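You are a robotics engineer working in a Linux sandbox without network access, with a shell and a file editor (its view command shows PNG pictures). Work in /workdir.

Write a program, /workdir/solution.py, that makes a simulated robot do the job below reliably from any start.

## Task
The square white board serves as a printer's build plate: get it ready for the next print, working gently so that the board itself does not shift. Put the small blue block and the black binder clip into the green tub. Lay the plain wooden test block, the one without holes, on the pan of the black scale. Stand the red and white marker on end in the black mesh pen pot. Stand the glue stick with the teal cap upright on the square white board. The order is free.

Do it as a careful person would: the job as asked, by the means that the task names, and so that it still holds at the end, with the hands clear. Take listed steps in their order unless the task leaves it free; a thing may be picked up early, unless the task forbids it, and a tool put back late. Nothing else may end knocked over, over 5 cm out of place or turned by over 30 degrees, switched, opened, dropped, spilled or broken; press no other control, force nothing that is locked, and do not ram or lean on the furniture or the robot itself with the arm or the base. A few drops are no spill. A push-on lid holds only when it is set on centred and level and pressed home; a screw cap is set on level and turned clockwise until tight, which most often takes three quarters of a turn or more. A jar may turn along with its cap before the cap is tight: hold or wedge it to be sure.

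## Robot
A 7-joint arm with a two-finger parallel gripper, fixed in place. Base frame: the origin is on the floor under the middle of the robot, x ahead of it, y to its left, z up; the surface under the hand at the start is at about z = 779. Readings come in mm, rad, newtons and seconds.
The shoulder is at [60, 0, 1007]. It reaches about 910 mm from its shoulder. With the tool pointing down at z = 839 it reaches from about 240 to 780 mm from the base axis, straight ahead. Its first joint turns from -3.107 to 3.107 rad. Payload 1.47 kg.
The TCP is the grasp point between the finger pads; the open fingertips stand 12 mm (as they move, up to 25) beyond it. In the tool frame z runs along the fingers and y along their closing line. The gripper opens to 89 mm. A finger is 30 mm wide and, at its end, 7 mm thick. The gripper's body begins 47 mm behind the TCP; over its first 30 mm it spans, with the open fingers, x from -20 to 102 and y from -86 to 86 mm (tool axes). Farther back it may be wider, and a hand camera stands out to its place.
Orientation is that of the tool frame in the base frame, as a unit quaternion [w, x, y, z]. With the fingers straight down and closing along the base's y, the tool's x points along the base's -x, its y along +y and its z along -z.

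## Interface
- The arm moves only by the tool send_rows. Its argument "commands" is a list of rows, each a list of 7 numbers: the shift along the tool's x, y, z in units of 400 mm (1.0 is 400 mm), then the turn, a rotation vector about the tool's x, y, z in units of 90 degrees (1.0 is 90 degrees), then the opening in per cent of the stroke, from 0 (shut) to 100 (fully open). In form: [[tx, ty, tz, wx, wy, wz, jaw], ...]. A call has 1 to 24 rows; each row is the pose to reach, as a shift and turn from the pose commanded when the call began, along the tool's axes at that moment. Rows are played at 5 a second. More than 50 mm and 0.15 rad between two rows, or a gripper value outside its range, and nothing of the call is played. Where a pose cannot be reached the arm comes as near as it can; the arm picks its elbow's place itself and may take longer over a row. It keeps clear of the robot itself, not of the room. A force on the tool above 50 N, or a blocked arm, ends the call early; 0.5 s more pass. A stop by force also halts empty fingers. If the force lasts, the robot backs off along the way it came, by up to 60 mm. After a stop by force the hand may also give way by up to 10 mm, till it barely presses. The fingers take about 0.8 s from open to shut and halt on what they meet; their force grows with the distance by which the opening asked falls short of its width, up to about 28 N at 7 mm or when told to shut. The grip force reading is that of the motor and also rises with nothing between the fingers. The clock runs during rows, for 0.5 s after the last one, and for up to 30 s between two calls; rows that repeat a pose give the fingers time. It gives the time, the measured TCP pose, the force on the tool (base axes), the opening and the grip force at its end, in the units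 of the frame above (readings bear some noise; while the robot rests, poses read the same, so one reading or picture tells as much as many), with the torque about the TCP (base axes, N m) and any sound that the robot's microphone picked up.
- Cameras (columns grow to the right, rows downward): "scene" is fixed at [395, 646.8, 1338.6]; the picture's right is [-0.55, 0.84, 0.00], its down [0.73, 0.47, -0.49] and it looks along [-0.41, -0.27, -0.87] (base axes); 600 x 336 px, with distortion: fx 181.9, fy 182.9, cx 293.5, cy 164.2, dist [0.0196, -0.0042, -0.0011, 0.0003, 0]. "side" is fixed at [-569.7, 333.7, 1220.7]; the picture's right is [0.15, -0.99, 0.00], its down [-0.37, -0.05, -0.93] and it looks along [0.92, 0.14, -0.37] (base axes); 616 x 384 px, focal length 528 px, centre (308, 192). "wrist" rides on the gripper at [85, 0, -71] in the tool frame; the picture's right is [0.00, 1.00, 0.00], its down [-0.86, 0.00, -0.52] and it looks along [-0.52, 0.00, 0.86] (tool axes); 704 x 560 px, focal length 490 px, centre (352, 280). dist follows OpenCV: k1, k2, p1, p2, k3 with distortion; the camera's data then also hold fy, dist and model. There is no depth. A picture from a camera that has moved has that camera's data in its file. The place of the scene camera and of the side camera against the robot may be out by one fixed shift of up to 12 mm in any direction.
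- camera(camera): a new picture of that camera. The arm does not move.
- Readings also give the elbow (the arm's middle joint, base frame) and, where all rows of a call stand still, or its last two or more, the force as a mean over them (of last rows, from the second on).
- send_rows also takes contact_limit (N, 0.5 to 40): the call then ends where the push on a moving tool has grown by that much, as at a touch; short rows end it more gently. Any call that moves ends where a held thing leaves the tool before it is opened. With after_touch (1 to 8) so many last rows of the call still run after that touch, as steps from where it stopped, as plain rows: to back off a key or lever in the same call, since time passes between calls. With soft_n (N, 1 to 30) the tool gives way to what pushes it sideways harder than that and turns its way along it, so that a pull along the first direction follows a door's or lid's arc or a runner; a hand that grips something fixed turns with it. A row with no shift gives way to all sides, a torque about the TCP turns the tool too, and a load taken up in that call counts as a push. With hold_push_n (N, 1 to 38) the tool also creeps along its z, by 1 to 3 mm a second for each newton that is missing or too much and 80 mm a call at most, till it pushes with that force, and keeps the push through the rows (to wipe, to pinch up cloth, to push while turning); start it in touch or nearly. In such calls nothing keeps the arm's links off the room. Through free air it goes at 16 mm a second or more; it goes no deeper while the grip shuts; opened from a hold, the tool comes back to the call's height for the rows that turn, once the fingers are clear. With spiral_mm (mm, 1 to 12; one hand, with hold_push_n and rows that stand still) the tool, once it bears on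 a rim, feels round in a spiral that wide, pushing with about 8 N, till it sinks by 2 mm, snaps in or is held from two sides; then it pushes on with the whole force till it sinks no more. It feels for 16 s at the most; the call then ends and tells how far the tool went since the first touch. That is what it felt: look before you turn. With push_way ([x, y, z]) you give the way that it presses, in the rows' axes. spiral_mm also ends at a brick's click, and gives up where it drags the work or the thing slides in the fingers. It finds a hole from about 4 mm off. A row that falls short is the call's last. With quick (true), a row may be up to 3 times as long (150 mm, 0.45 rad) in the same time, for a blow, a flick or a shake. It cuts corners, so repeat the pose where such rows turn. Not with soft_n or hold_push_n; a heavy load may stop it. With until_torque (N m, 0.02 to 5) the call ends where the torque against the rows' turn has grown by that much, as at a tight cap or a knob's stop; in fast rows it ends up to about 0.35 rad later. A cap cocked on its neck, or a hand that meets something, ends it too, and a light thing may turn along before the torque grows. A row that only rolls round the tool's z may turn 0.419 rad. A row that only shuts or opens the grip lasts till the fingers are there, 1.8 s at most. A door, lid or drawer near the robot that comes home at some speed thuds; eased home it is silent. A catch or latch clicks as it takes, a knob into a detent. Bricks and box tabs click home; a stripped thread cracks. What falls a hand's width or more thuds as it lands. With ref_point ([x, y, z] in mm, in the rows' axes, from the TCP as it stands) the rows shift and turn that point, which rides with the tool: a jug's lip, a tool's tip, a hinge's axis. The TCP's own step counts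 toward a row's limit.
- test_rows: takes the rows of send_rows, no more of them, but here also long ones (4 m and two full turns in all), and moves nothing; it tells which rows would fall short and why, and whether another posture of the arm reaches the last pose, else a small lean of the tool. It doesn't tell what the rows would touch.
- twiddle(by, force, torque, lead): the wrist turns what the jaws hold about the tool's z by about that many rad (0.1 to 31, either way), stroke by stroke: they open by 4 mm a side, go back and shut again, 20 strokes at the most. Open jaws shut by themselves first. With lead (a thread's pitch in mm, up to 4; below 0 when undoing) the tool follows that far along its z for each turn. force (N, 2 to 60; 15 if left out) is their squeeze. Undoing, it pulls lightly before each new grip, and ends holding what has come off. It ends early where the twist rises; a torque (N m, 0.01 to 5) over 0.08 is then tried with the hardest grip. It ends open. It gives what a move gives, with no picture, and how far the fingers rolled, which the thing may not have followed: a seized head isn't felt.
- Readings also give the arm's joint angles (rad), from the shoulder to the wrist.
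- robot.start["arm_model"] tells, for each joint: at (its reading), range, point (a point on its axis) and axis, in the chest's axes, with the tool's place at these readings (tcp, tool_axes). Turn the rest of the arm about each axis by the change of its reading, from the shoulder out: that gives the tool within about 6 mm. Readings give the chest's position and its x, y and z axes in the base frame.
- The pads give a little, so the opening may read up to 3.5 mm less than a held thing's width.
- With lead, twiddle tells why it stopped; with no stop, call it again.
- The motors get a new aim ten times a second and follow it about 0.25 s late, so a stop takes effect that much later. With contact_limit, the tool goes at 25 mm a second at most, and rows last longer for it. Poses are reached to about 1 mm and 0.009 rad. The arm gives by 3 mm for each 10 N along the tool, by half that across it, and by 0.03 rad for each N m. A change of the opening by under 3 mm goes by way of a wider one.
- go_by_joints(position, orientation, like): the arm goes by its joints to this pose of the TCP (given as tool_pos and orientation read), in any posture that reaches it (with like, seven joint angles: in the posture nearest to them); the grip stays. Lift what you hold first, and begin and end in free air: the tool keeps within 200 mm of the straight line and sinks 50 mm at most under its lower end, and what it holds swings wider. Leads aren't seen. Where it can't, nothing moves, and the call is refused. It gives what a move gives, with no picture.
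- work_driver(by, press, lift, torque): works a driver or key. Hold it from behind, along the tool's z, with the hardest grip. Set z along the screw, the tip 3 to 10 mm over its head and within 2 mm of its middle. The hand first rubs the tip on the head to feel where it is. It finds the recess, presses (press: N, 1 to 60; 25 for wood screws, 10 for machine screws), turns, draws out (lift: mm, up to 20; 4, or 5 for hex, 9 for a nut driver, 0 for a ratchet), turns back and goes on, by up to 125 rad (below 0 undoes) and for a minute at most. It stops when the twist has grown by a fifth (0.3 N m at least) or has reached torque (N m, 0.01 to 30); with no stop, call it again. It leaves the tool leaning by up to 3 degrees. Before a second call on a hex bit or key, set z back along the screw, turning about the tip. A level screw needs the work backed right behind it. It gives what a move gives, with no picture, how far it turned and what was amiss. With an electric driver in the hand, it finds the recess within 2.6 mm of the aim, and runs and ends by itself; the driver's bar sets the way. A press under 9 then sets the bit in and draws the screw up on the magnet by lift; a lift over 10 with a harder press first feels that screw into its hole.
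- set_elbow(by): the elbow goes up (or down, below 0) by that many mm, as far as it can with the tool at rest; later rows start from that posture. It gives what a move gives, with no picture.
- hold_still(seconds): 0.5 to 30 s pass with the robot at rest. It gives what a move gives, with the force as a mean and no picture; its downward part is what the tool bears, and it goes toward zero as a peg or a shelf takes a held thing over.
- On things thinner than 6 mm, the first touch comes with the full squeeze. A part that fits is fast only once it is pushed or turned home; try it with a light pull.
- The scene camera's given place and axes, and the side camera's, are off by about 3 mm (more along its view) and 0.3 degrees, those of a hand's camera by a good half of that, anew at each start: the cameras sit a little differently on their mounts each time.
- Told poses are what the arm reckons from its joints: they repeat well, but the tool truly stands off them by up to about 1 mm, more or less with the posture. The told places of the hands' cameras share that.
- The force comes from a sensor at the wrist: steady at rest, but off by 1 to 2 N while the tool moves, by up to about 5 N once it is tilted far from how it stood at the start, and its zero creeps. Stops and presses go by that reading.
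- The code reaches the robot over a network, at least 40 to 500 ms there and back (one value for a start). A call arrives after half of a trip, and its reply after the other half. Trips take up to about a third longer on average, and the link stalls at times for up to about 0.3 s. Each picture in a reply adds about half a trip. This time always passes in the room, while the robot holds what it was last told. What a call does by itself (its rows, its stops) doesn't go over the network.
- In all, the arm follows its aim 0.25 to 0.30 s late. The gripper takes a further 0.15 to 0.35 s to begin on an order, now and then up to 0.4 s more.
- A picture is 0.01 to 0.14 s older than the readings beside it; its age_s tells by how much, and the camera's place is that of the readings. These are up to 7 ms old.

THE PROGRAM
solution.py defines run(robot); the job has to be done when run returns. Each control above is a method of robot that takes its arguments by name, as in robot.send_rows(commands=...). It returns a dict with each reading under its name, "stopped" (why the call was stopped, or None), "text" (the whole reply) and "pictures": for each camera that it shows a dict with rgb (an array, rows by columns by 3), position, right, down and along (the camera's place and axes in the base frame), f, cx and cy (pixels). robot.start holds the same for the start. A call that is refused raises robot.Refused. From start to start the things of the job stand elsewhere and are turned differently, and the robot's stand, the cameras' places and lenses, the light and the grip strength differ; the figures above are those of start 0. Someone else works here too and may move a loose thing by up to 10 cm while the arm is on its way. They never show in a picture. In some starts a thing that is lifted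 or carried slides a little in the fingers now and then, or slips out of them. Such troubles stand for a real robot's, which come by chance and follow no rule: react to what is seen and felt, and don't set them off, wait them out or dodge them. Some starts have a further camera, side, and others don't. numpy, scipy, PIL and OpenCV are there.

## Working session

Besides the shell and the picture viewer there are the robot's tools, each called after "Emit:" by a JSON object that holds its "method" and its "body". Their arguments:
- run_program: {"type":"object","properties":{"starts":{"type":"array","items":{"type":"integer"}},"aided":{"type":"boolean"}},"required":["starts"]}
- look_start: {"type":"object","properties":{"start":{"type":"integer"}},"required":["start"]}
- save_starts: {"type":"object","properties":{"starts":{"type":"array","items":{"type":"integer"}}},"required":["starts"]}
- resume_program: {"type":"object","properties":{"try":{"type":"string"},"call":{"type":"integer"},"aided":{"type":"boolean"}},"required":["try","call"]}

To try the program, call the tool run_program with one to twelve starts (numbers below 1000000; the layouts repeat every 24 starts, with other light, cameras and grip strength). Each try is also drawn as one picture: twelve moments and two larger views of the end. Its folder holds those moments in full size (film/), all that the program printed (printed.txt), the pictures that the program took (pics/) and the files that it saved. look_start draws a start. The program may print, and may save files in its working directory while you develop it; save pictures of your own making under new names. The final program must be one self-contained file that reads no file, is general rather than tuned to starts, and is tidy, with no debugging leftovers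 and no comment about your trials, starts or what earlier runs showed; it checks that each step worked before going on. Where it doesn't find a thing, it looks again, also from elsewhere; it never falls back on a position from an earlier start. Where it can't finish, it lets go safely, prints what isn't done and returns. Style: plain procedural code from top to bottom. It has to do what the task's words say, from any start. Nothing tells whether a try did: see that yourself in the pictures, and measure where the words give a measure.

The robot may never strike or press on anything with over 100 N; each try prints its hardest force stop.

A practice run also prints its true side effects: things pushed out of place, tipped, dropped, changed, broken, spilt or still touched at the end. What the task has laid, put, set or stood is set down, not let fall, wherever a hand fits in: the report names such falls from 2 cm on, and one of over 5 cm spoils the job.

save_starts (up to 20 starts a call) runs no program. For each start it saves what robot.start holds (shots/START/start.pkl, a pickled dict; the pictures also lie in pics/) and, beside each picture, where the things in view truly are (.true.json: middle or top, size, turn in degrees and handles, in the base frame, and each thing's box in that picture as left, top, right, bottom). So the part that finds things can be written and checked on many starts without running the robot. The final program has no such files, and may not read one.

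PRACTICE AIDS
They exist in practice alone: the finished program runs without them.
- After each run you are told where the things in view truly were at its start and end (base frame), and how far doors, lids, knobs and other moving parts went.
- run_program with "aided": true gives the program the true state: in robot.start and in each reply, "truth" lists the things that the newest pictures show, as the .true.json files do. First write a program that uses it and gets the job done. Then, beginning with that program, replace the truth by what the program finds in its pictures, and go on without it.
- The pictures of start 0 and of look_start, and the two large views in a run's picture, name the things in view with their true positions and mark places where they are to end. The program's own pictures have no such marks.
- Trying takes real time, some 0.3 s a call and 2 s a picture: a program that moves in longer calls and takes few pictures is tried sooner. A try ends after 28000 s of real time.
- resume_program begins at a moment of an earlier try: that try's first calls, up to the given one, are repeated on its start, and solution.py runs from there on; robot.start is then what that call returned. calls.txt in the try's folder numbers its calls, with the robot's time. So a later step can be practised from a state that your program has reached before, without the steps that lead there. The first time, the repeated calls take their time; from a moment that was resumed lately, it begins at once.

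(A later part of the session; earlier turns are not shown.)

```bash
cd /workdir && cat src/a_geom.py && cat src/b_vision.py
```

```text
"""Clear the white build plate and stand the glue stick on it.

Everything is found with the wrist camera.  Lengths are in mm, angles in rad,
and a pose is a 4 x 4 matrix in the base frame.  `job` is a dict that holds the
robot, its latest readings and the poses of the things seen so far.
"""
import itertools

import cv2
import numpy as np
from scipy.optimize import least_squares
from scipy.spatial.transform import Rotation

DEG = np.pi / 180
SHOULDER = np.array([60.0, 0.0, 1007.0])
CAMERA = np.array([85.0, 0.0, -71.0])       # in the tool frame
CAMERA_LEAN = 31 * DEG

DESK_Z = 779.0                              # the steel plate under the board
BENCH_Z = DESK_Z - 19                       # the bench under the steel plate
BOARD_Z = DESK_Z + 6
BOARD_SIDE = 305.0
TUB_FLOOR, POT_FLOOR, PAN_TOP = 7.0, 4.0, 18.0
POT_RADIUS, POT_HEIGHT = 40.0, 98.0

LABELS = {
    "block": "the blue block is not in the green tub",
    "clip": "the binder clip is not in the green tub",
    "wood": "the wooden block is not on the scale",
    "marker": "the marker is not in the pen pot",
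    "glue": "the glue stick is not standing on the board",
}


# ---------------------------------------------------------------- geometry

def pose(position=(0, 0, 0), yaw=0.0, pitch=0.0, roll=0.0):
    matrix = np.eye(4)
    matrix[:3, :3] = Rotation.from_euler("ZYX", [yaw, pitch, roll]).as_matrix()
    matrix[:3, 3] = position
    return matrix


def hand_pose(position, heading, lean=0.0, roll=0.0):
    """Fingers down, the camera's side towards `heading`, the tips leaning that way."""
    return pose(position, heading, -lean, np.pi + roll)


def apply(matrix, points):
    return np.asarray(points, float) @ matrix[:3, :3].T + matrix[:3, 3]


def local(matrix, points):
    return (np.asarray(points, float) - matrix[:3, 3]) @ matrix[:3, :3]


def raised(matrix, height):
    return pose((0, 0, height)) @ matrix


def wrap(angle):
    return (angle + np.pi) % (2 * np.pi) - np.pi


def direction(angle):
    return np.array([np.cos(angle), np.sin(angle), 0.0])


def bearing(vector):
    return np.arctan2(vector[1], vector[0])


def turn_between(a, b):
    """Rotation vector from pose a to pose b, in a's axes."""
    return Rotation.from_matrix(a[:3, :3].T @ b[:3, :3]).as_rotvec()


def loop(length, width, z, corner=0.0):
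    """Points round a level rectangle with rounded corners."""
    angles = (np.arange(24) + 0.5) * 15 * DEG
    units = np.c_[np.cos(angles), np.sin(angles)]
    points = np.sign(units) * [length / 2 - corner, width / 2 - corner] + corner * units
    sides = [np.linspace(a, b, 1 + int(np.linalg.norm(b - a) / 8), endpoint=False)
             for a, b in zip(points, np.roll(points, -1, 0))]
    points = np.unique(np.vstack(sides), axis=0)
    return np.c_[points, np.full(len(points), float(z))]


def box(length, width, height, corner=0.0):
    return np.vstack([loop(length, width, z, corner) for z in (0, height)])


def lathe(*rings):
    """Points of a round body, from (radius, z) pairs."""
    return np.vstack([loop(2 * radius, 2 * radius, z, radius) for radius, z in rings])


# Each thing as it stands, with the origin in the middle of its foot.  The
# fingers close along its y.  The clip's origin is under its body.
CLIP_BODY = np.array([[x, y, z] for y in (-16, 16) for x, z in ((-10, 1), (-8, 16), (4, 11), (10, 3))])
MARKER_CAP = lathe((9.3, 88), (9.3, 130), (7, 135))
MARKER_TAIL = lathe((8, 0), (8, 8.5))
GLUE_CAP = lathe((12.3, 57), (12.3, 93), (8, 97))
SHAPES = {
    "block": box(30, 17, 9, 2),
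    "clip": np.vstack([box(20, 32, 16), box(32, 14, 8) + [26, 0, 0]]),
    "wood": box(118, 42, 16),
    "marker": lathe(*[(9, z) for z in np.linspace(0, 135, 12)]),
    "glue": lathe(*[(12.3, z) for z in np.linspace(0, 97, 9)]),
    "tub": np.vstack([loop(100 + 15 * k, 70 + 15 * k, 55 * k, 12) for k in np.linspace(0, 1, 6)]),
    "pot": lathe(*[(POT_RADIUS, z) for z in np.linspace(0, POT_HEIGHT, 5)]),
    "scale": np.vstack([loop(170, 220, z, 20) for z in (4, PAN_TOP)]),
}
UPRIGHT = np.eye(4)
LYING = {"marker": pose((-67.5, 0, 9), pitch=np.pi / 2), "glue": pose((-48.5, 0, 12.3), pitch=np.pi / 2)}


# ------------------------------------------------------------------ vision

def project(picture, points):
    offsets = np.asarray(points, float) - picture["position"]
    depth = np.maximum(offsets @ picture["along"], 1.0)[..., None]
    flat = np.stack([offsets @ picture["right"], offsets @ picture["down"]], -1)
    return flat * picture["f"] / depth + [picture["cx"], picture["cy"]]


def on_level(picture, pixels, z):
    """Where the rays through these pixels meet the level z."""
    flat = (np.asarray(pixels, float) - [picture["cx"], picture["cy"]]) / picture["f"]
    rays = picture["along"] + flat @ np.array([picture["right"], picture["down"]])
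    return picture["position"] + rays * (z - picture["position"][2]) / np.minimum(rays[..., 2:], -0.01)


def level_grid(centre, z, half, cell):
    steps = np.arange(-half, half + cell / 2, cell)
    x, y = np.meshgrid(centre[0] + steps, centre[1] + steps)
    return np.stack([x, y, np.full(x.shape, z)], -1)


def sample(picture, image, grid):
    """The image at the grid's points, and which of them the camera sees."""
    pixels = np.clip(project(picture, grid), -9, 9999).astype(np.float32)
    seen = cv2.remap(picture["free"], pixels, None, cv2.INTER_NEAREST) > 0
    return cv2.remap(image, pixels, None, cv2.INTER_LINEAR, borderMode=cv2.BORDER_REPLICATE), seen


def silhouette(picture, points):
    mask = np.zeros(picture["rgb"].shape[:2], np.uint8)
    pixels = np.clip(project(picture, points), -9999, 9999).round().astype(np.int32)
    return cv2.fillConvexPoly(mask, cv2.convexHull(pixels), 1)


def disc(size):
    return cv2.getStructuringElement(cv2.MORPH_ELLIPSE, (int(size) | 1,) * 2)


def develop(picture, white):
    """Add log brightness, redness and blueness, with `white` taken as neutral."""
    smooth = cv2.GaussianBlur(picture["rgb"].astype(np.float32), (0, 0), 0.8)
    logs = np.log(smooth * np.float32(200 / white) + 10)
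    picture["light"] = logs.mean(2)
    picture["red"] = logs[..., 0] - logs[..., 1]
    picture["blue"] = logs[..., 2] - logs[..., 1]


def colour_masks(picture, name):
    """Masks of the thing's telling colour, from the usual threshold to others."""
    red, blue, light = picture["red"], picture["blue"], picture["light"]
    if name == "block":
        masks = [(blue > t) & (red < -0.1) & (red > -0.85) & (light > 3.7) for t in (0.17, 0.1)]
    elif name == "wood":
        masks = [(red > 0.3 * t) & (red - blue > t) & (light > 3.7) for t in (0.36, 0.46, 0.58)]
    elif name == "marker":
        masks = [(red > t) & (blue > -0.4) for t in (0.6, 0.85)]
    elif name == "glue":
        masks = [(red < -t) & (blue > -0.07) & (blue < 0.25) for t in (0.45, 0.3)]
    elif name == "tub":
        masks = [(red < -t) & (blue < 0.05) for t in (0.3, 0.15)]
    elif name == "scale":
        masks = [light < t for t in (4.2, 3.9, 4.6)]
    else:
        span = 40 * picture["f"] / (picture["position"][2] - BOARD_Z)
        ground = cv2.morphologyEx(cv2.convertScaleAbs(light, alpha=40), cv2.MORPH_CLOSE, disc(span)) / 40
        masks = [(ground - light > t) & (light < 4.4) & (np.abs(red - 0.1) < 0.35) for t in (1.25, 1.6, 0.9, 0.4)]
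        masks = [cv2.morphologyEx(np.uint8(mask), cv2.MORPH_OPEN, disc(span / 6)) for mask in masks]
    return [cv2.morphologyEx(np.uint8(mask) & picture["free"], cv2.MORPH_OPEN, disc(3)) for mask in masks]


def blobs(picture, name, z, smallest, largest, solid=0.75):
    """Outlines of the patches of the thing's colour whose length at level z is in range."""
    found = []
    for mask in colour_masks(picture, name):
        for contour in cv2.findContours(mask, cv2.RETR_LIST, cv2.CHAIN_APPROX_SIMPLE)[0]:
            hull = cv2.convexHull(contour)
            if -cv2.contourArea(contour, True) < max(20, solid * cv2.contourArea(hull)):
                continue
            footprint = np.float32(on_level(picture, hull[:, 0], z)[:, :2])
            if smallest < max(cv2.minAreaRect(footprint)[1]) < largest:
                found.append(hull[:, 0].astype(float))
    return found


COMPASS = np.array([direction(angle)[:2] for angle in np.arange(32) * np.pi / 16]).T


def fit_outlines(picture, parts, z, rest=UPRIGHT):
    """Slide and turn a thing on level z till its parts, (points, outline) pairs, fit.

    Gives the mean misfit in mm and the pose.
    """
    wanted = np.concatenate([(outline @ COMPASS).max(0) + 0.5 for _, outline in parts])
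    middle = apply(rest, parts[0][0]).mean(0)
    spot = on_level(picture, (parts[0][1].min(0) + parts[0][1].max(0)) / 2, z + middle[2])
    scale = (spot - picture["position"]) @ picture["along"] / picture["f"]

    def placed(v):
        return pose((v[0], v[1], z), v[2]) @ rest

    def misfit(v):
        at = placed(v)
        shown = [(project(picture, apply(at, points)) @ COMPASS).max(0) for points, _ in parts]
        return (np.concatenate(shown) - wanted) * scale

    guesses = [[*(spot - apply(pose(yaw=yaw), middle))[:2], yaw] for yaw in np.arange(12) * 30 * DEG]
    guess = min(guesses, key=lambda v: np.abs(misfit(v)).sum())
    fit = least_squares(misfit, guess, loss="soft_l1", x_scale=[1, 1, 0.03], max_nfev=20)
    return np.abs(fit.fun).mean(), placed(fit.x)


def edge_field(light, seen):
    """Brightness gradients, with all clear edges counting about alike."""
    smooth = cv2.GaussianBlur(light, (0, 0), 1.0)
    field = np.stack([cv2.Sobel(smooth, cv2.CV_32F, 1, 0), cv2.Sobel(smooth, cv2.CV_32F, 0, 1)]) / 8
    return field / (np.hypot(*field) + 0.02) * cv2.erode(np.uint8(seen), disc(5))


def edge_match(field, outline):
    """For each cell, how well a bright shape with this outline (in cells) fits there."""
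    half = int(np.abs(outline).max()) + 3
    shape = np.zeros((2 * half + 1,) * 2, np.uint8)
    cv2.fillConvexPoly(shape, cv2.convexHull(np.int32((outline + half) * 16)), 255, cv2.LINE_AA, 4)
    kernels = [cv2.Sobel(shape, cv2.CV_32F, 1, 0), cv2.Sobel(shape, cv2.CV_32F, 0, 1)]
    match = sum(cv2.filter2D(f, -1, k, borderType=cv2.BORDER_CONSTANT) for f, k in zip(field, kernels))
    return match / np.hypot(*kernels).sum()


def detect_board(pictures):
    """The bright square of the board's size in a mosaic of the pictures."""
    cell = 3.0
    grid = level_grid((350, 150), BOARD_Z, 780, cell)
    total, count = np.zeros((2, *grid.shape[:2]), np.float32)
    for picture in pictures:
        light, seen = sample(picture, picture["light"], grid)
        total += light * seen
        count += seen
    light = total / np.maximum(count, 1)
    field = edge_field(light, count > 0)
    bright = np.float32(light > np.percentile(light[count > 0], 95) - 0.5)
    inside = disc(BOARD_SIDE / cell)
    filled = cv2.filter2D(bright, -1, inside / inside.sum())
    best, board = 0.35, None
    for yaw in np.arange(0, 90, 1.5) * DEG:
        outline = apply(pose(yaw=yaw), loop(BOARD_SIDE, BOARD_SIDE, 0))[:, :2] / cell
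        score = edge_match(field, outline) * np.minimum(filled / 0.75, 1)
        if score.max() > best:
            best, board = score.max(), pose(grid.reshape(-1, 3)[score.argmax()], yaw)
    return board


def detect_pot(picture, z):
    """The pot shows as two dark circles, its foot and its rim."""
    cell = 1.5
    centre = on_level(picture, (picture["cx"], picture["cy"]), z + POT_HEIGHT / 2)
    score = 0
    for radius, height in ((POT_RADIUS - 2, 4), (POT_RADIUS, POT_HEIGHT - 2)):
        grid = level_grid(centre, z + height, 400, cell)
        field = edge_field(*sample(picture, picture["light"], grid))
        score = score - edge_match(field, COMPASS.T * radius / cell) / 2
    x, y, _ = grid.reshape(-1, 3)[score.argmax()]
    return [(0.3 / max(score.max(), 0.01), pose((x, y, z)))]


def detect_clip(picture, z):
    """The clip's black body, turned so that its x points along the wire handles."""
    found = []
    span = 5 * picture["f"] / (picture["position"][2] - z)
    lines = sum(cv2.morphologyEx(picture["light"], way, disc(span)) for way in (cv2.MORPH_BLACKHAT,))
    for outline in blobs(picture, "clip", z + 10, 22, 48):
        misfit, at = fit_outlines(picture, [(CLIP_BODY, outline)], z)
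        options = [at, at @ pose(yaw=np.pi)]
        wire = []
        for option in options:
            across = sample(picture, lines, apply(option, level_grid((27, 0), 4, 11, 1.0)))[0]
            wire.append(np.median(np.minimum(across[:11].max(0), across[12:].max(0))))
        found.append((misfit / 2.5 + 0.5 * (max(wire) < 0.06), options[int(np.argmax(wire))]))
    return found


def detect_marker(picture, z):
    """The lying marker, from its long red cap and its short red tail."""
    found = []
    tails = blobs(picture, "marker", z + 9, 9, 24)
    for cap, tail in itertools.product(blobs(picture, "marker", z + 9, 35, 60, 0.6), tails):
        ends = on_level(picture, [cap.mean(0), tail.mean(0)], z + 9)
        if 85 < np.linalg.norm(ends[0] - ends[1]) < 130:
            misfit, at = fit_outlines(picture, [(MARKER_CAP, cap), (MARKER_TAIL, tail)], z, LYING["marker"])
            found.append((misfit / 3, at))
    return found


def detect_glue(picture, z):
    """The glue stick from its cap; a lying one has its white body beside the cap."""
    found = []
    for cap in blobs(picture, "glue", z + 50, 18, 75):
        misfit, at = fit_outlines(picture, [(GLUE_CAP, cap)], z)
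        found.append((misfit / 1.5, at))
        misfit, at = fit_outlines(picture, [(GLUE_CAP, cap)], z, LYING["glue"])
        options = [at, at @ pose((0, 0, 154), roll=np.pi)]
        body = []
        for option in options:
            strips = apply(option, [[(0, y, s) for s in range(4, 52, 2)] for y in (-19, -6, 0, 6, 19)])
            blue = np.median(sample(picture, picture["blue"], strips)[0], axis=1)
            body.append(blue[1:4].mean())
        found.append((misfit / 1.5, options[int(np.argmax(body))]))
    return found


def detect_scale(picture, z):
    """The scale, turned so that its y points from the display to the pan."""
    found = []
    for outline in blobs(picture, "scale", z + PAN_TOP, 190, 260, 0.55):
        misfit, at = fit_outlines(picture, [(SHAPES["scale"], outline)], z)
        options = [at, at @ pose(yaw=np.pi)]
        display = []
        for option in options:
            strips = apply(option, [[(x, y, PAN_TOP) for x in range(-24, 25, 2)] for y in (-90, -76, -56)])
            light = np.median(sample(picture, picture["light"], strips)[0], axis=1)
            display.append(light[:2].mean() - light[2])
        found.append((misfit / 4, options[int(np.argmax(display))]))
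    return found


def detect(picture, name, z):
    """Poses in which the thing may rest on level z, as (doubt, pose), the likeliest first."""
    special = {"pot": detect_pot, "clip": detect_clip, "marker": detect_marker,
               "glue": detect_glue, "scale": detect_scale}
    if name in special:
        found = special[name](picture, z)
    else:
        found = []
        length, _, height = np.ptp(SHAPES[name], axis=0)
        for outline in blobs(picture, name, z + height, 0.7 * length, 1.5 * length):
            misfit, at = fit_outlines(picture, [(SHAPES[name], outline)], z)
            found.append((misfit / (1.5 + length / 80), at))
    return sorted((item for item in found if item[0] < LIMIT), key=lambda item: item[0])

LIMIT = 1
```

```bash
cd /workdir && cat src/c_arm.py && cat src/d_task.py && cat src/z_harness.py
```

```text
# ------------------------------------------------------------ arm and hand

STROKE = 89.0
JOINT_LOW = np.array([-2.6, -1.5, -1.3, 0.35, -2.7, -1.25, -2.85])
JOINT_HIGH = np.array([2.6, 1.9, 1.3, 2.48, 2.7, 2.3, 2.85])
CLUTTER_Z = DESK_Z + 50                     # low things that the program doesn't map end here


def forward(job, joints):
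    """The tool's pose and each joint's point and axis at these joint angles."""
    arm = job["arm"]
    turns = Rotation.from_rotvec(arm["axis"] * (joints - arm["at"])[:, None]).as_matrix()
    axes, origin = np.eye(3), job["chest"]
    points, spins = [], []
    for point, axis, turn in zip(arm["point"], arm["axis"], turns):
        points.append(origin + axes @ point)
        spins.append(axes @ axis)
        axes = axes @ turn
        origin = points[-1] - axes @ point
    tool = np.eye(4)
    tool[:3, :3], tool[:3, 3] = axes @ arm["tool_axes"].T, origin + axes @ arm["tcp"]
    return tool, np.array(points), np.array(spins)


def solve_joints(job, target, joints=None):
    """An elbow-up posture, well within the joints' ranges, that reaches the target, or None."""
    if np.linalg.norm(apply(target, (0, 0, -247)) - SHOULDER) > 725:
        return None
    if joints is None:
        azimuth = bearing(target[:3, 3] - SHOULDER)
        twist = wrap(azimuth - bearing(target[:, 1]) - np.pi / 2)
        joints = np.array([azimuth, 0.1, 0, 1.3, 0, 1.2, twist])
    for _ in range(40):
        joints = np.clip(joints, JOINT_LOW, JOINT_HIGH)
        tool, points, spins = forward(job, joints)
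        error = np.r_[(target[:3, 3] - tool[:3, 3]) / 300, tool[:3, :3] @ turn_between(tool, target)]
        if np.linalg.norm(error) < 0.002:
            return joints
        ease = np.where((joints > JOINT_LOW) & (joints < JOINT_HIGH), [1, 1, 0.3, 1, 1, 1, 1], 0.05)
        jacobian = np.vstack([np.cross(spins, tool[:3, 3] - points).T / 300, spins.T]) * ease
        step = ease * (jacobian.T @ np.linalg.solve(jacobian @ jacobian.T + 1e-3 * np.eye(6), error))
        joints = joints + step * min(1, 0.4 / np.abs(step).max())
    return None


def fingertip(opening):
    """How far the tips stand beyond the TCP: the fingers swing on 55 mm links."""
    return np.sqrt(55 ** 2 - (opening / 2 - 9) ** 2) - 30


def finger_boxes(opening):
    """(low corner, high corner) of boxes in the tool frame; the first two are the tips."""
    tip, inner = fingertip(opening), opening / 2
    boxes = []
    for half, thick, front, back in ((15, 7, 0, 22), (16, 13, 22, 40), (16, 22, 40, 50), (18, 32, 50, 60), (18, 42, 60, 90)):
        boxes += [((-half, inner, tip - back), (half, inner + thick, tip - front)),
                  ((-half, -inner - thick, tip - back), (half, -inner, tip - front))]
    return boxes


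BODY_BOXES = [((-20, -86, -77), (102, 86, -47)), ((-42, -58, -290), (42, 58, -77)), ((-64, -22, -130), (105, 22, -77))]


def corners(boxes):
    return np.array([corner for low, high in boxes for corner in itertools.product(*zip(low, high))])


def obstacles(job, but):
    """Points on all mapped things but one."""
    clouds = [apply(at, SHAPES[name]) for name, at in job["things"].items() if name != but]
    return np.vstack(clouds + [np.zeros((1, 3))])


def box_gap(points, boxes):
    low, high = np.array(boxes, float).transpose(1, 0, 2)[:, :, None]
    return np.linalg.norm(np.maximum(np.maximum(low - points, points - high), 0), axis=2).min()


def bounds(name):
    parts = np.split(SHAPES[name], [np.argmax(SHAPES[name][:, 0] > 11)]) if name == "clip" else [SHAPES[name]]
    return [(part.min(0), part.max(0)) for part in parts]


def clearance(points, tool, opening, held=None):
    """The gap between these points and the hand with what it holds, (name, pose in the hand)."""
    gap = box_gap(local(tool, points), finger_boxes(opening) + BODY_BOXES)
    if held:
        name, hold = held
        gap = min(gap, box_gap(local(tool @ hold, points), bounds(name)))
    return gap


def workable(job, tool, height, points):
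    """Whether the arm can go straight down to this pose from that height, its wrist clear."""
    joints = solve_joints(job, raised(tool, height))
    if joints is not None:
        joints = solve_joints(job, tool, joints)
    if joints is None:
        return False
    wrist = forward(job, joints)[1][5]
    return (wrist[2] > CLUTTER_Z + 30 and np.linalg.norm(points - wrist, axis=1).min() > 110
            and np.linalg.norm((wrist - SHOULDER)[:2]) > 200)


def note(job, reply):
    w, x, y, z = reply["orientation"]
    job["tool"] = pose(reply["tool_pos"])
    job["tool"][:3, :3] = Rotation.from_quat([x, y, z, w]).as_matrix()
    job["joints"] = np.array(reply["joint angles"])
    job["opening"] = reply["opening"]
    job["stopped"] = reply["stopped"]


def rows_for(job, path):
    tool, jaw = job["tool"], 100 * min(job["jaw"] / STROKE, 1)
    return [np.r_[local(tool, at[:3, 3]) / 400, turn_between(tool, at) / (np.pi / 2), jaw].tolist() for at in path]


def in_reach(job, path):
    spaced = [path[int(i)] for i in np.linspace(len(path) - 1, 0, min(len(path), 24))[::-1]]
    return "would fall short" not in job["robot"].test_rows(commands=rows_for(job, spaced))["text"]


def follow(job, path, **limits):
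    """Play the poses as rows; False if something stopped the arm."""
    for first in range(0, len(path), 24):
        note(job, job["robot"].send_rows(commands=rows_for(job, path[first:first + 24]), **limits))
        if job["stopped"]:
            return False
    return True


def line(start, end, step):
    shift, turn = end[:3, 3] - start[:3, 3], turn_between(start, end)
    count = 1 + int(max(np.linalg.norm(shift) / step, np.linalg.norm(turn) / 0.1))
    path = []
    for share in np.arange(1, count + 1) / count:
        at = pose(start[:3, 3] + share * shift)
        at[:3, :3] = start[:3, :3] @ Rotation.from_rotvec(share * turn).as_matrix()
        path.append(at)
    return path


def go_straight(job, target, step=20.0, **limits):
    return follow(job, line(job["tool"], target, step), **limits)


def arrived(job, target):
    return (np.linalg.norm(job["tool"][:3, 3] - target[:3, 3]) < 10
            and np.linalg.norm(turn_between(job["tool"], target)) < 0.05)


def arc(job, goal, lift):
    """Poses from here to the posture `goal`, eased, with the shoulder raised on the way."""
    count = 6
    while True:
        path = []
        for share in np.arange(count + 1) / count:
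            joints = job["joints"] + (goal - job["joints"]) * share ** 2 * (3 - 2 * share)
            joints[1] -= lift * np.sin(np.pi * share)
            path.append(forward(job, joints)[0])
        stride = max(max(np.linalg.norm(b[:3, 3] - a[:3, 3]) / 42, np.linalg.norm(turn_between(a, b)) / 0.125)
                     for a, b in zip(path, path[1:]))
        if stride < 1:
            return path
        count = int(count * stride) + 1


def travel(job, target):
    """Go through free air to the target, over whatever stands in between."""
    goal = solve_joints(job, target)
    if goal is None:
        return False
    held = job["held"]
    points = obstacles(job, held and held[0])
    hull = corners(finger_boxes(job["opening"]) + BODY_BOXES)
    if held:
        hull = np.vstack([hull, apply(held[1], SHAPES[held[0]])])
    for lift in (0, 0.08, 0.16, 0.28, 0.42):
        path = arc(job, goal, lift)
        gaps = [min(clearance(points, at, job["opening"], held), apply(at, hull)[:, 2].min() - CLUTTER_Z)
                for at in path]
        if min(gaps) > min(30, gaps[0], gaps[-1]) - 3:
            break
    path = path[1:-1] + [target]
    if in_reach(job, path) and not follow(job, path):
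        return False
    if not arrived(job, target) or np.abs(job["joints"] - goal).max() > 0.6:
        x, y, z, w = Rotation.from_matrix(target[:3, :3]).as_quat().tolist()
        try:
            note(job, job["robot"].go_by_joints(
                position=target[:3, 3].tolist(), orientation=[w, x, y, z], like=goal.tolist()))
        except job["robot"].Refused:
            pass
    return arrived(job, target)


def set_jaw(job, opening):
    job["jaw"] = opening
    follow(job, [job["tool"]] * 2)


def touch_down(job, target, beyond):
    """Sink to the target and up to `beyond` past it, till something is touched.

    Gives the height over the target at which the hand came to rest.
    """
    near = raised(target, 8)
    follow(job, line(job["tool"], near, 25) + line(near, raised(target, -6), 2), contact_limit=3.5)
    if not job["stopped"] and beyond > 6:
        go_straight(job, raised(target, -beyond), 2, contact_limit=3.5)
    return job["tool"][2, 3] - target[2, 3]


# ---------------------------------------------------------------- planning

HOMES = {"block": "tub", "clip": "tub", "wood": "scale", "marker": "pot", "glue": None}
WIDTHS = {"block": 17.0, "clip": 32.0, "wood": 42.0, "marker": 19.0, "glue": 25.0}
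HOVER = 75.0


def low_grasp(spot, level, heading, lean, roll, width):
    """The pads' lowest part over the spot, their lowest corner just off the level."""
    tool = hand_pose((0, 0, 0), heading, lean, roll)
    pad = apply(tool, (-9 * np.sin(2 * lean), 0, fingertip(width) - 7))
    lowest = apply(tool, corners(finger_boxes(width)[:2]))[:, 2].min()
    tool[:3, 3] = [spot[0] - pad[0], spot[1] - pad[1], level + 1.5 - lowest]
    return tool


def foot_level(name, at):
    return apply(at, SHAPES[name])[:, 2].min()


def grasps(name, at):
    """Ways to take the thing: (cost, the tool's pose, the thing's pose in the hand)."""
    level, width, ways = foot_level(name, at), WIDTHS[name], []
    outward = bearing(at[:3, 3] - SHOULDER)
    if name in LYING and at[2, 2] > 0.7:
        top = SHAPES[name][:, 2].max()
        for turn, lean in itertools.product(np.arange(-150, 151, 15), (0, 10, 20, 30, 38, 46)):
            tool = hand_pose(apply(at, (0, 0, top - 26)), outward + turn * DEG, lean * DEG) @ pose((0, 0, -10))
            ways.append((lean + abs(turn) / 10, tool, np.linalg.inv(tool) @ at))
        return ways
    if name in LYING:
        top, yaw = SHAPES[name][:, 2].max(), bearing(at[:, 2])
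        choices = [(0, (0, 0, top - 19), yaw, -15), (20, (0, 0, top - 19), yaw, -5)]
        if name == "marker":
            choices += [(60, (0, 0, 19), yaw + np.pi, -15), (80, (0, 0, 19), yaw, 45)]
    else:
        yaw = bearing(at[:, 0])
        shift = 0.45 if name == "wood" else 0
        choices = [(abs(lean) + 3 * abs(wrap(yaw + flip - outward)), (-shift * lean * np.cos(flip), 0, 0), yaw + flip, lean)
                   for flip in (0, np.pi) for lean in (-10, 0, 10, 18, 25, 31, 37, 43)]
    for (cost, spot, heading, lean), roll in itertools.product(choices, (0, -5, 5, -10, 10)):
        spot = apply(at, spot)
        tool = low_grasp(spot, level, heading, lean * DEG, roll * DEG, width)
        square = low_grasp(spot, level, heading, lean * DEG, 0, width)
        ways.append((cost + 5 * abs(roll), tool, np.linalg.inv(square) @ at))
    return ways


def goals(job, name, hold):
    """Poses in which the thing, held like this, may be left at its home."""
    turns = np.arange(24) * 15 * DEG
    home = job["things"].get(HOMES[name])
    if name == "block":
        return [home @ pose((x, y, TUB_FLOOR), yaw) for x in (-27, -16, 16, 27) for y in (-10, 0, 10) for yaw in turns[::2]]
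    if name == "clip":
        return [home @ pose((x, 0, TUB_FLOOR), yaw) @ pose((-14, 0, 0)) for x in (-8, 8) for yaw in turns[6::12]]
    if name == "wood":
        return [home @ pose((0, 18, PAN_TOP), yaw) for yaw in turns]
    if name == "marker":
        cap_up = local(hold, (0, 0, 0))[2] > 67
        end = UPRIGHT if cap_up else pose((0, 0, 135), roll=np.pi)
        return [home @ pose((0, 0, POT_FLOOR), yaw) @ end for yaw in turns]
    spots = [(x, y, 0) for x in (-70, 70) for y in (-70, 70)]
    spot = min(spots, key=lambda s: np.linalg.norm(apply(job["board"], s) - job["things"]["glue"][:3, 3]))
    return [job["board"] @ pose(spot, yaw) for yaw in turns]


def approach_height(name):
    return 125.0 if name == "marker" else HOVER


def plan_release(job, name, hold):
    """The best reachable pose of the tool for letting go at the thing's home, or None."""
    points = obstacles(job, name)
    around = obstacles({"things": {k: v for k, v in job["things"].items() if k != "scale"}}, name)
    ways = []
    for goal in goals(job, name, hold):
        tool = goal @ np.linalg.inv(hold)
        gap = clearance(around, tool, WIDTHS[name] + 10, (name, hold))
        twist = wrap(bearing(tool[:, 1]) + np.pi / 2 - bearing(tool[:3, 3] - SHOULDER))
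        if gap > 0:
            ways.append((abs(twist) - min(gap, 12), tool))
    for _, tool in sorted(ways, key=lambda way: way[0]):
        if workable(job, tool, approach_height(name), points):
            return tool
    return None


def plan_grasp(job, name):
    """The best grasp that has room and that can be let go of at the home, or None."""
    points, ways = obstacles(job, name), []
    for cost, tool, hold in grasps(name, job["things"][name]):
        gap = clearance(points, tool, WIDTHS[name] + 20)
        ways.append((cost + 15 * max(0, 8 - gap), tool, hold))
    for cost, tool, hold in sorted(ways, key=lambda way: way[0]):
        if workable(job, tool, HOVER, points) and plan_release(job, name, hold) is not None:
            LOG(name, 'cost', cost)
            return tool, hold
    return None


def view_pose(spot, distance):
    outward = spot - SHOULDER
    lean = CAMERA_LEAN + DEG * np.interp(np.hypot(*outward[:2]), [250, 500, 750, 900], [-35, 0, 0, 15])
    along = np.array([-np.sin(CAMERA_LEAN), 0, np.cos(CAMERA_LEAN)])
    return hand_pose(spot, bearing(outward), lean) @ pose(-CAMERA - distance * along)


def snap(job):
    r = job["robot"].camera(camera="wrist")
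    TRUTH(job, r)


def run(robot):
    job = {"robot": robot, "arm": {k: np.array(v) for k, v in robot.start["arm_model"].items()},
           "chest": np.array(robot.start["chest position"]), "things": {}, "held": None, "jaw": STROKE}
    note(job, robot.start)
    TRUTH(job, robot.start)
    for name in ("clip", "block", "wood", "marker", "glue"):
      for attempt in range(2):
        LOG('=====', name)
        job["jaw"] = STROKE
        travel(job, view_pose(apply(job["things"][name], SHAPES[name].mean(0)), 300))
        snap(job)
        for k in range(2):
            was = job["things"][name]
            plan = plan_grasp(job, name)
            if plan is None:
                break
            tool, hold = plan
            travel(job, raised(tool, HOVER))
            snap(job)
            if np.abs(was - job["things"][name]).max() < 3:
                break
            LOG('MOVED')
        if plan is None:
            print('no plan', name)
            break
        job["jaw"] = WIDTHS[name] + 20
        go_straight(job, raised(tool, 45))
        if name == "glue" and job["things"][name][2, 2] > .7:
            go_straight(job, tool, 25, contact_limit=3.5)
        else:
            LOG('touch', touch_down(job, tool, 12))
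            go_straight(job, raised(job["tool"], 1.5 + fingertip(WIDTHS[name]) - fingertip(job["jaw"])))
        snap(job)
        set_jaw(job, 0)
        job["held"] = name, hold
        snap(job)
        ok = go_straight(job, raised(tool, HOVER))
        snap(job)
        for k in range(2):
            release = plan_release(job, name, hold)
            ok = ok and release is not None and travel(job, raised(release, approach_height(name)))
            snap(job)
        if ok:
            LOG('set down', touch_down(job, release, 20))
            snap(job)
            set_jaw(job, job["opening"] + 12)
            snap(job)
            go_straight(job, raised(job["tool"], HOVER))
        job["held"] = None
        job["jaw"] = STROKE
        snap(job)
        travel(job, view_pose(apply(job["things"][name], SHAPES[name].mean(0)), 300))
        snap(job)
        if ok:
            break


# ---- practice harness
import json as _json, time as _time
_N = {'small block eraser': 'block', 'binder clip': 'clip', 'wooden stop block': 'wood', 'marker pen': 'marker', 'glue stick': 'glue',
      'pen pot': 'pot', 'small parts tub': 'tub', 'kitchen scale pan': 'scale', 'square work board': 'board'}
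_lines = []; _calls = []; _last = {}
def LOG(*a):
    _lines.append(' '.join(str(np.round(x, 2)) if isinstance(x, (float, np.ndarray, np.floating)) else str(x) for x in a))
def TRUTH(job, r):
    for t in r['truth']:
        n = _N.get(t['name'])
        if not n: continue
        c = t.get('centre', t.get('top')); a = t['yaw'] * DEG
        z = t['foot_top_z'][0] if 'foot_top_z' in t else c[2] - (4 if n == 'pot' else 18)
        P = pose((c[0], c[1], z), a)
        if n == 'clip': P = P @ pose((0, -16, 0), np.pi / 2)
        if n == 'scale': P = P @ pose((0, -18, 0))
        if n in LYING and t['foot_top_z'][1] - z < 40: P = P @ LYING[n]
        if n == 'board': job['board'] = raised(P, 6)
        else: job['things'][n] = P
class _Spy:
    def __init__(s, robot):
        s.r = robot; s.start = robot.start; s.Refused = robot.Refused; s.n = 0; s.rec('start', {}, robot.start)
    def rec(s, name, kw, r):
        e = {k: v for k, v in r.items() if k not in ('pictures', 'text', 'arm_model', 'truth')}
        e['call'] = name; e['n'] = s.n
        e['truth'] = {_N[t['name']]: t for t in r.get('truth', []) if t['name'] in _N and (t['name'] != 'pen pot' or 'top' in t)}
        _calls.append(e)
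        if 'tool_pos' in r:
            LOG(f"  #{s.n} {name} {len(kw.get('commands', []))} t{r['clock']} {r['tool_pos']} o{r['opening']} F{r['contact_force']} q{np.round(r['joint angles'], 1).tolist()}", (r['stopped'] or '')[:90], [l for l in r['text'].split('\n') if 'sound' in l or 'hear' in l] or '')
        elif name == 'test_rows':
            if 'every' not in r['text']: LOG(f"  #{s.n} test", r['text'][:300])
        else: LOG(f"  #{s.n} {name} pic{sum(c['call'] == 'camera' for c in _calls)}")
        for k, t in e['truth'].items():
            v = np.array([*t.get('centre', t.get('top')), t['yaw'], t.get('tilt', 0)])
            if k not in _last or np.abs(v - _last[k]).max() > 1.5:
                _last[k] = v; LOG('      true', k, v.astype(int).tolist())
    def __getattr__(s, name):
        def call(**kw):
            try: r = getattr(s.r, name)(**kw)
            except s.Refused as e:
                LOG('  REFUSED', name, str(e)[:200]); raise
            s.n += 1; s.rec(name, kw, r); return r
        return call
_run = run
def run(robot):
    t0 = _time.process_time()
    try: _run(_Spy(robot))
    finally:
        LOG('cpu', _time.process_time() - t0)
        open('log.txt', 'w').write('\n'.join(_lines) + '\n'); _json.dump(_calls, open('calls.json', 'w'), default=lambda o: np.asarray(o).tolist())
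```

```bash
cd /workdir && cat evalv.py data.py events.py mont.py summ.py plantest.py; ls; ls runs
```

```text
from data import *
import sys,time
exec(open('src/a_geom.py').read()+open('src/b_vision.py').read())
LIMIT=1.6
def tip(w): return 12+np.sqrt(55**2-(w/2-9)**2)-42.04
def prep(f,white):
    c=load(f); x=-.857*c['down']-.515*c['along']; z=-.515*c['down']+.857*c['along']
    T=np.eye(4); T[:3,:3]=np.c_[x,c['right'],z]; T[:3,3]=c['position']-T[:3,:3]@CAMERA
    m=np.zeros((560,704),np.uint8); w=89;t=tip(w)
    for s in (-1,1):
        for xx,y1,z0,z1 in ((15,7,t-20,t),(15,15,t-42,t-20),(18,40,-47,t-42)):
            m|=silhouette(c,apply(T,list(itertools.product((-xx,xx),(s*w/2,s*(w/2+y1)),(z0,z1)))))
    c['free']=1-cv2.dilate(m,disc(25)); develop(c,white); return c
def true_pose(T,name):
    t=T[NAMES[{'block':'eraser','scale':'pan'}.get(name,name)]]; c=t.get('centre',t.get('top')); a=t['yaw']*DEG
    z=t['foot_top_z'][0] if 'foot_top_z' in t else 760
    P=pose((c[0],c[1],z),a)
    if name=='clip': P=P@pose((0,-16,0),np.pi/2)
    if name=='scale': P=P@pose((0,-18,0))
    if name=='marker': P=P@LYING['marker']
    return P,z
if __name__=='__main__':
  from collections import defaultdict
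  R=defaultdict(list); F=defaultdict(list); tm=defaultdict(list); miss=defaultdict(list); cnt=defaultdict(list)
  names=sys.argv[1:] or ['board','block','clip','wood','marker','glue','tub','pot','scale']
  for d,fs,T in runs():
    pics=[prep(f,np.full(3,200.)) for t,f in fs]
    B=true_pose(T,'board')[0]; B[2,3]=785
    if 'board' in names:
        t0=time.time(); b=detect_board(pics[:9]); print(d,'board',np.round(b[:2,3]-B[:2,3],1),round(wrap(4*(bearing(b[:,0])-bearing(B[:,0])))/4/DEG,1),round(time.time()-t0,1))
    g=apply(B,level_grid((0,0),0,130,10)); s=[sample(p,p['rgb'],g) for p in pics[:9]]
    white=np.median(np.vstack([a[b] for a,b in s]),0)
    for p in pics: develop(p,white)
    for name in names:
        if name=='board': continue
        P,z=true_pose(T,name); n=0
        for (tag,f),p in zip(fs,pics):
            t0=time.time(); c=detect(p,name,z); tm[name].append(time.time()-t0)
            own=tag==NAMES[{'block':'eraser','scale':'pan'}.get(name,name)]
            good=[x for x in c if np.linalg.norm(x[1][:3,3]-P[:3,3])<20]; bad=[x for x in c if np.linalg.norm(x[1][:3,3]-P[:3,3])>=20]
            if good:
                s,at=good[0]; ax=2 if name=='marker' else 0
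                a=bearing(at[:,ax])-bearing(P[:,ax]); a=wrap(2*a)/2 if name in('block','wood','tub') else (0 if name in('glue','pot') else wrap(a))
                R[name,own].append([s,np.linalg.norm(at[:2,3]-P[:2,3]),abs(a)/DEG]); n+=tag=='survey' and s<1
                if abs(a)>1 and s<1: print('flip',name,f,own,round(s,2))
            elif own: miss[name].append(f)
            if bad: F[name].append((round(bad[0][0],2),f[9:-10],local(B,bad[0][1][:3,3])[:2].round().tolist()))
        cnt[name].append(int(n))
  np.set_printoptions(suppress=True,precision=2,linewidth=200)
  for name in names:
    if name=='board': continue
    print('==',name,'time',np.mean(tm[name]).round(2),'miss',miss[name],'survey hits',cnt[name])
    for own in (True,False):
        v=np.array(R[name,own]); v=v if own else v[v[:,0]<1]; print('  ',own,len(v),*[np.percentile(v[:,i],[50,90,100]) for i in range(3)])
    print('   false',len(F[name]),[(float(a),b,c) for a,b,c in sorted(F[name])[:4]])
import json, glob, cv2, numpy as np, os
NAMES={'eraser':'small block eraser','clip':'binder clip','wood':'wooden stop block','marker':'marker pen','glue':'glue stick','pot':'pen pot','tub':'small parts tub','pan':'kitchen scale pan_top','board':'square work board'}
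def load(f):
    c=json.load(open(f[:-4]+'.json')); c={k:(np.array(v) if isinstance(v,list) else v) for k,v in c.items()}
    c['rgb']=cv2.imread(f)[:,:,::-1].copy(); c['file']=f; return c
def proj(c,P):
    d=np.atleast_2d(P)-c['position']; z=d@c['along']
    return np.c_[c['cx']+c['f']*(d@c['right'])/z,c['cy']+c['f']*(d@c['down'])/z]
def runs(pat='runs/004*'):
    for d in sorted(glob.glob(pat)):
        log=json.load(open(d+'/log.json')); fs=sorted(glob.glob(d+'/pics/*_wrist.png'))[1:]
        yield d,[(t,f) for (t,_),f in zip(log,fs)],log[-1][1]
import json,sys,glob,numpy as np
from scipy.spatial.transform import Rotation as Ro
for d in sys.argv[1:]:
    C=json.load(open(d+'/calls.json')); last={}; inh={}; out=[]; pp=None
    for c in C:
        if 'tool_pos' not in c: continue
        p=np.array(c['tool_pos']); q=c['orientation']; R=Ro.from_quat([*q[1:],q[0]]).as_matrix()
        s=c['stopped'] or ''
        if s and 'as much as was asked' not in s: out.append(f"#{c['n']} t{c['clock']} STOP z{p[2]:.0f} o{c['opening']} {s[:110]}")
        for k,t in c['truth'].items():
            x=np.array(t.get('centre',t.get('top'))); l=(x-p)@R
            held=c['finger_force']>8 and c['opening']>4 and abs(l[1])<6 and np.linalg.norm(l)<110 and k in('block','clip','wood','marker','glue')
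            if held:
                if k in inh and np.abs(l-inh[k]).max()>2.5: out.append(f"#{c['n']} t{c['clock']} slide {k} {inh[k].round().astype(int)}->{l.round().astype(int)} tilt{t['tilt']} z{p[2]:.0f} o{c['opening']} ff{c['finger_force']}"+(' touch' if s else '')); inh[k]=l
                inh.setdefault(k,l)
            else:
                if k in last and np.abs(x-last[k]).max()>(1.5 if k=='board' else 4.5): out.append(f"#{c['n']} t{c['clock']} {'left' if k in inh else 'moved'} {k} {last[k].astype(int)} by {(x-last[k]).astype(int)} tilt{t.get('tilt')} dist {np.linalg.norm(pp-last[k]):.0f}->{np.linalg.norm(p-last[k]):.0f}")
                inh.pop(k,None)
            last[k]=x
        pp=p
    print(d,*out,sep='\n  ')
import cv2, sys, numpy as np
def mont(files,out,cols,w,labels=None):
    ims=[]
    for i,f in enumerate(files):
        im=cv2.imread(f) if isinstance(f,str) else f
        im=cv2.resize(im,(w,int(im.shape[0]*w/im.shape[1])),interpolation=cv2.INTER_AREA if w<im.shape[1] else cv2.INTER_CUBIC)
        if labels: cv2.putText(im,str(labels[i]),(4,18),0,0.6,(0,255,255),2)
        ims.append(im)
    h=max(i.shape[0] for i in ims)
    ims=[cv2.copyMakeBorder(i,0,h-i.shape[0],0,0,0) for i in ims]
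    while len(ims)%cols: ims.append(np.zeros_like(ims[0]))
    cv2.imwrite(out,np.vstack([np.hstack(ims[i:i+cols]) for i in range(0,len(ims),cols)]))
if __name__=='__main__':
    mont(sys.argv[4:],sys.argv[1],int(sys.argv[2]),int(sys.argv[3]),[f.split('/')[1]+' '+f.split('/')[-1][:7] for f in sys.argv[4:]])
import pickle, json, glob, sys, numpy as np
def truth(s):
    T={}
    for f in glob.glob(f'shots/{s}/pics/*.true.json'):
        for t in json.load(open(f))['things']:
            k=t['name']+('_top' if 'top' in t else '')
            T[k]=t
    return T
if __name__=='__main__':
    d=pickle.load(open('shots/0/start.pkl','rb'))
    for k,v in d.items():
        if k!='pictures': print(k,v)
    for k,v in d['pictures'].items(): print(k,{a:(b if a!='rgb' else b.shape) for a,b in v.items()})
    names=set()
    for s in range(40): names|=set(truth(s))
    print(names)
    for s in range(40):
        d=pickle.load(open(f'shots/{s}/start.pkl','rb'))
        print(s,d['tool_pos'],d['orientation'],d.get('chest position',d.get('chest_position')),list(d['pictures']),d['pictures']['scene']['position'],d['pictures']['scene']['f'],d['pictures']['wrist']['f'])
exec(open('solution.py').read())
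import pickle,time
from summ import truth
for s in range(24):
    st=pickle.load(open(f'shots/{s}/start.pkl','rb'))
    job={"arm": {k: np.array(v) for k, v in st["arm_model"].items()},"chest": np.array(st["chest position"]), "things": {}, "held": None, "jaw": STROKE}
    note(job,st); TRUTH(job,{'truth':list(truth(s).values())}); out=[]; t0=time.time()
    for name in ("clip", "block", "wood", "marker", "glue"):
        p=plan_grasp(job,name)
        if p is None: out.append(name+' NONE'); continue
        rel=plan_release(job,name,p[1])
        d=lambda T:f"{np.degrees(np.arcsin(T[2,0])):.0f}/{np.degrees(np.arcsin(T[2,1])):.0f}/{np.degrees(wrap(bearing(T[:,1])+np.pi/2-bearing(T[:3,3]-SHOULDER))):.0f} g{min(99,clearance(obstacles(job,name),T,WIDTHS[name]+(20 if T is p[0] else 10))):.0f}"
        out.append(f"{name[0]} {d(p[0])}>{d(rel)}"+('DOWN' if (rel@p[1])[2,2]<0 else ''))
        job['things'][name]=rel@p[1]
    print(s,' | '.join(out).replace('-0/','0/'),round(time.time()-t0,1))
data.py
evalv.py
events.py
mont.py
pics
plantest.py
runs
shots
solution.py
src
start0
summ.py
summ2.py
v
003_start0
004_start48
004_start49
004_start50
004_start51
004_start52
004_start53
004_start54
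004_start55
004_start56
004_start57
004_start58
004_start59
005_start0
005_start1
005_start22
005_start8
006_start100
006_start108
006_start109
006_start110
006_start111
006_start112
006_start113
006_start114
006_start115
006_start116
006_start117
006_start119
```

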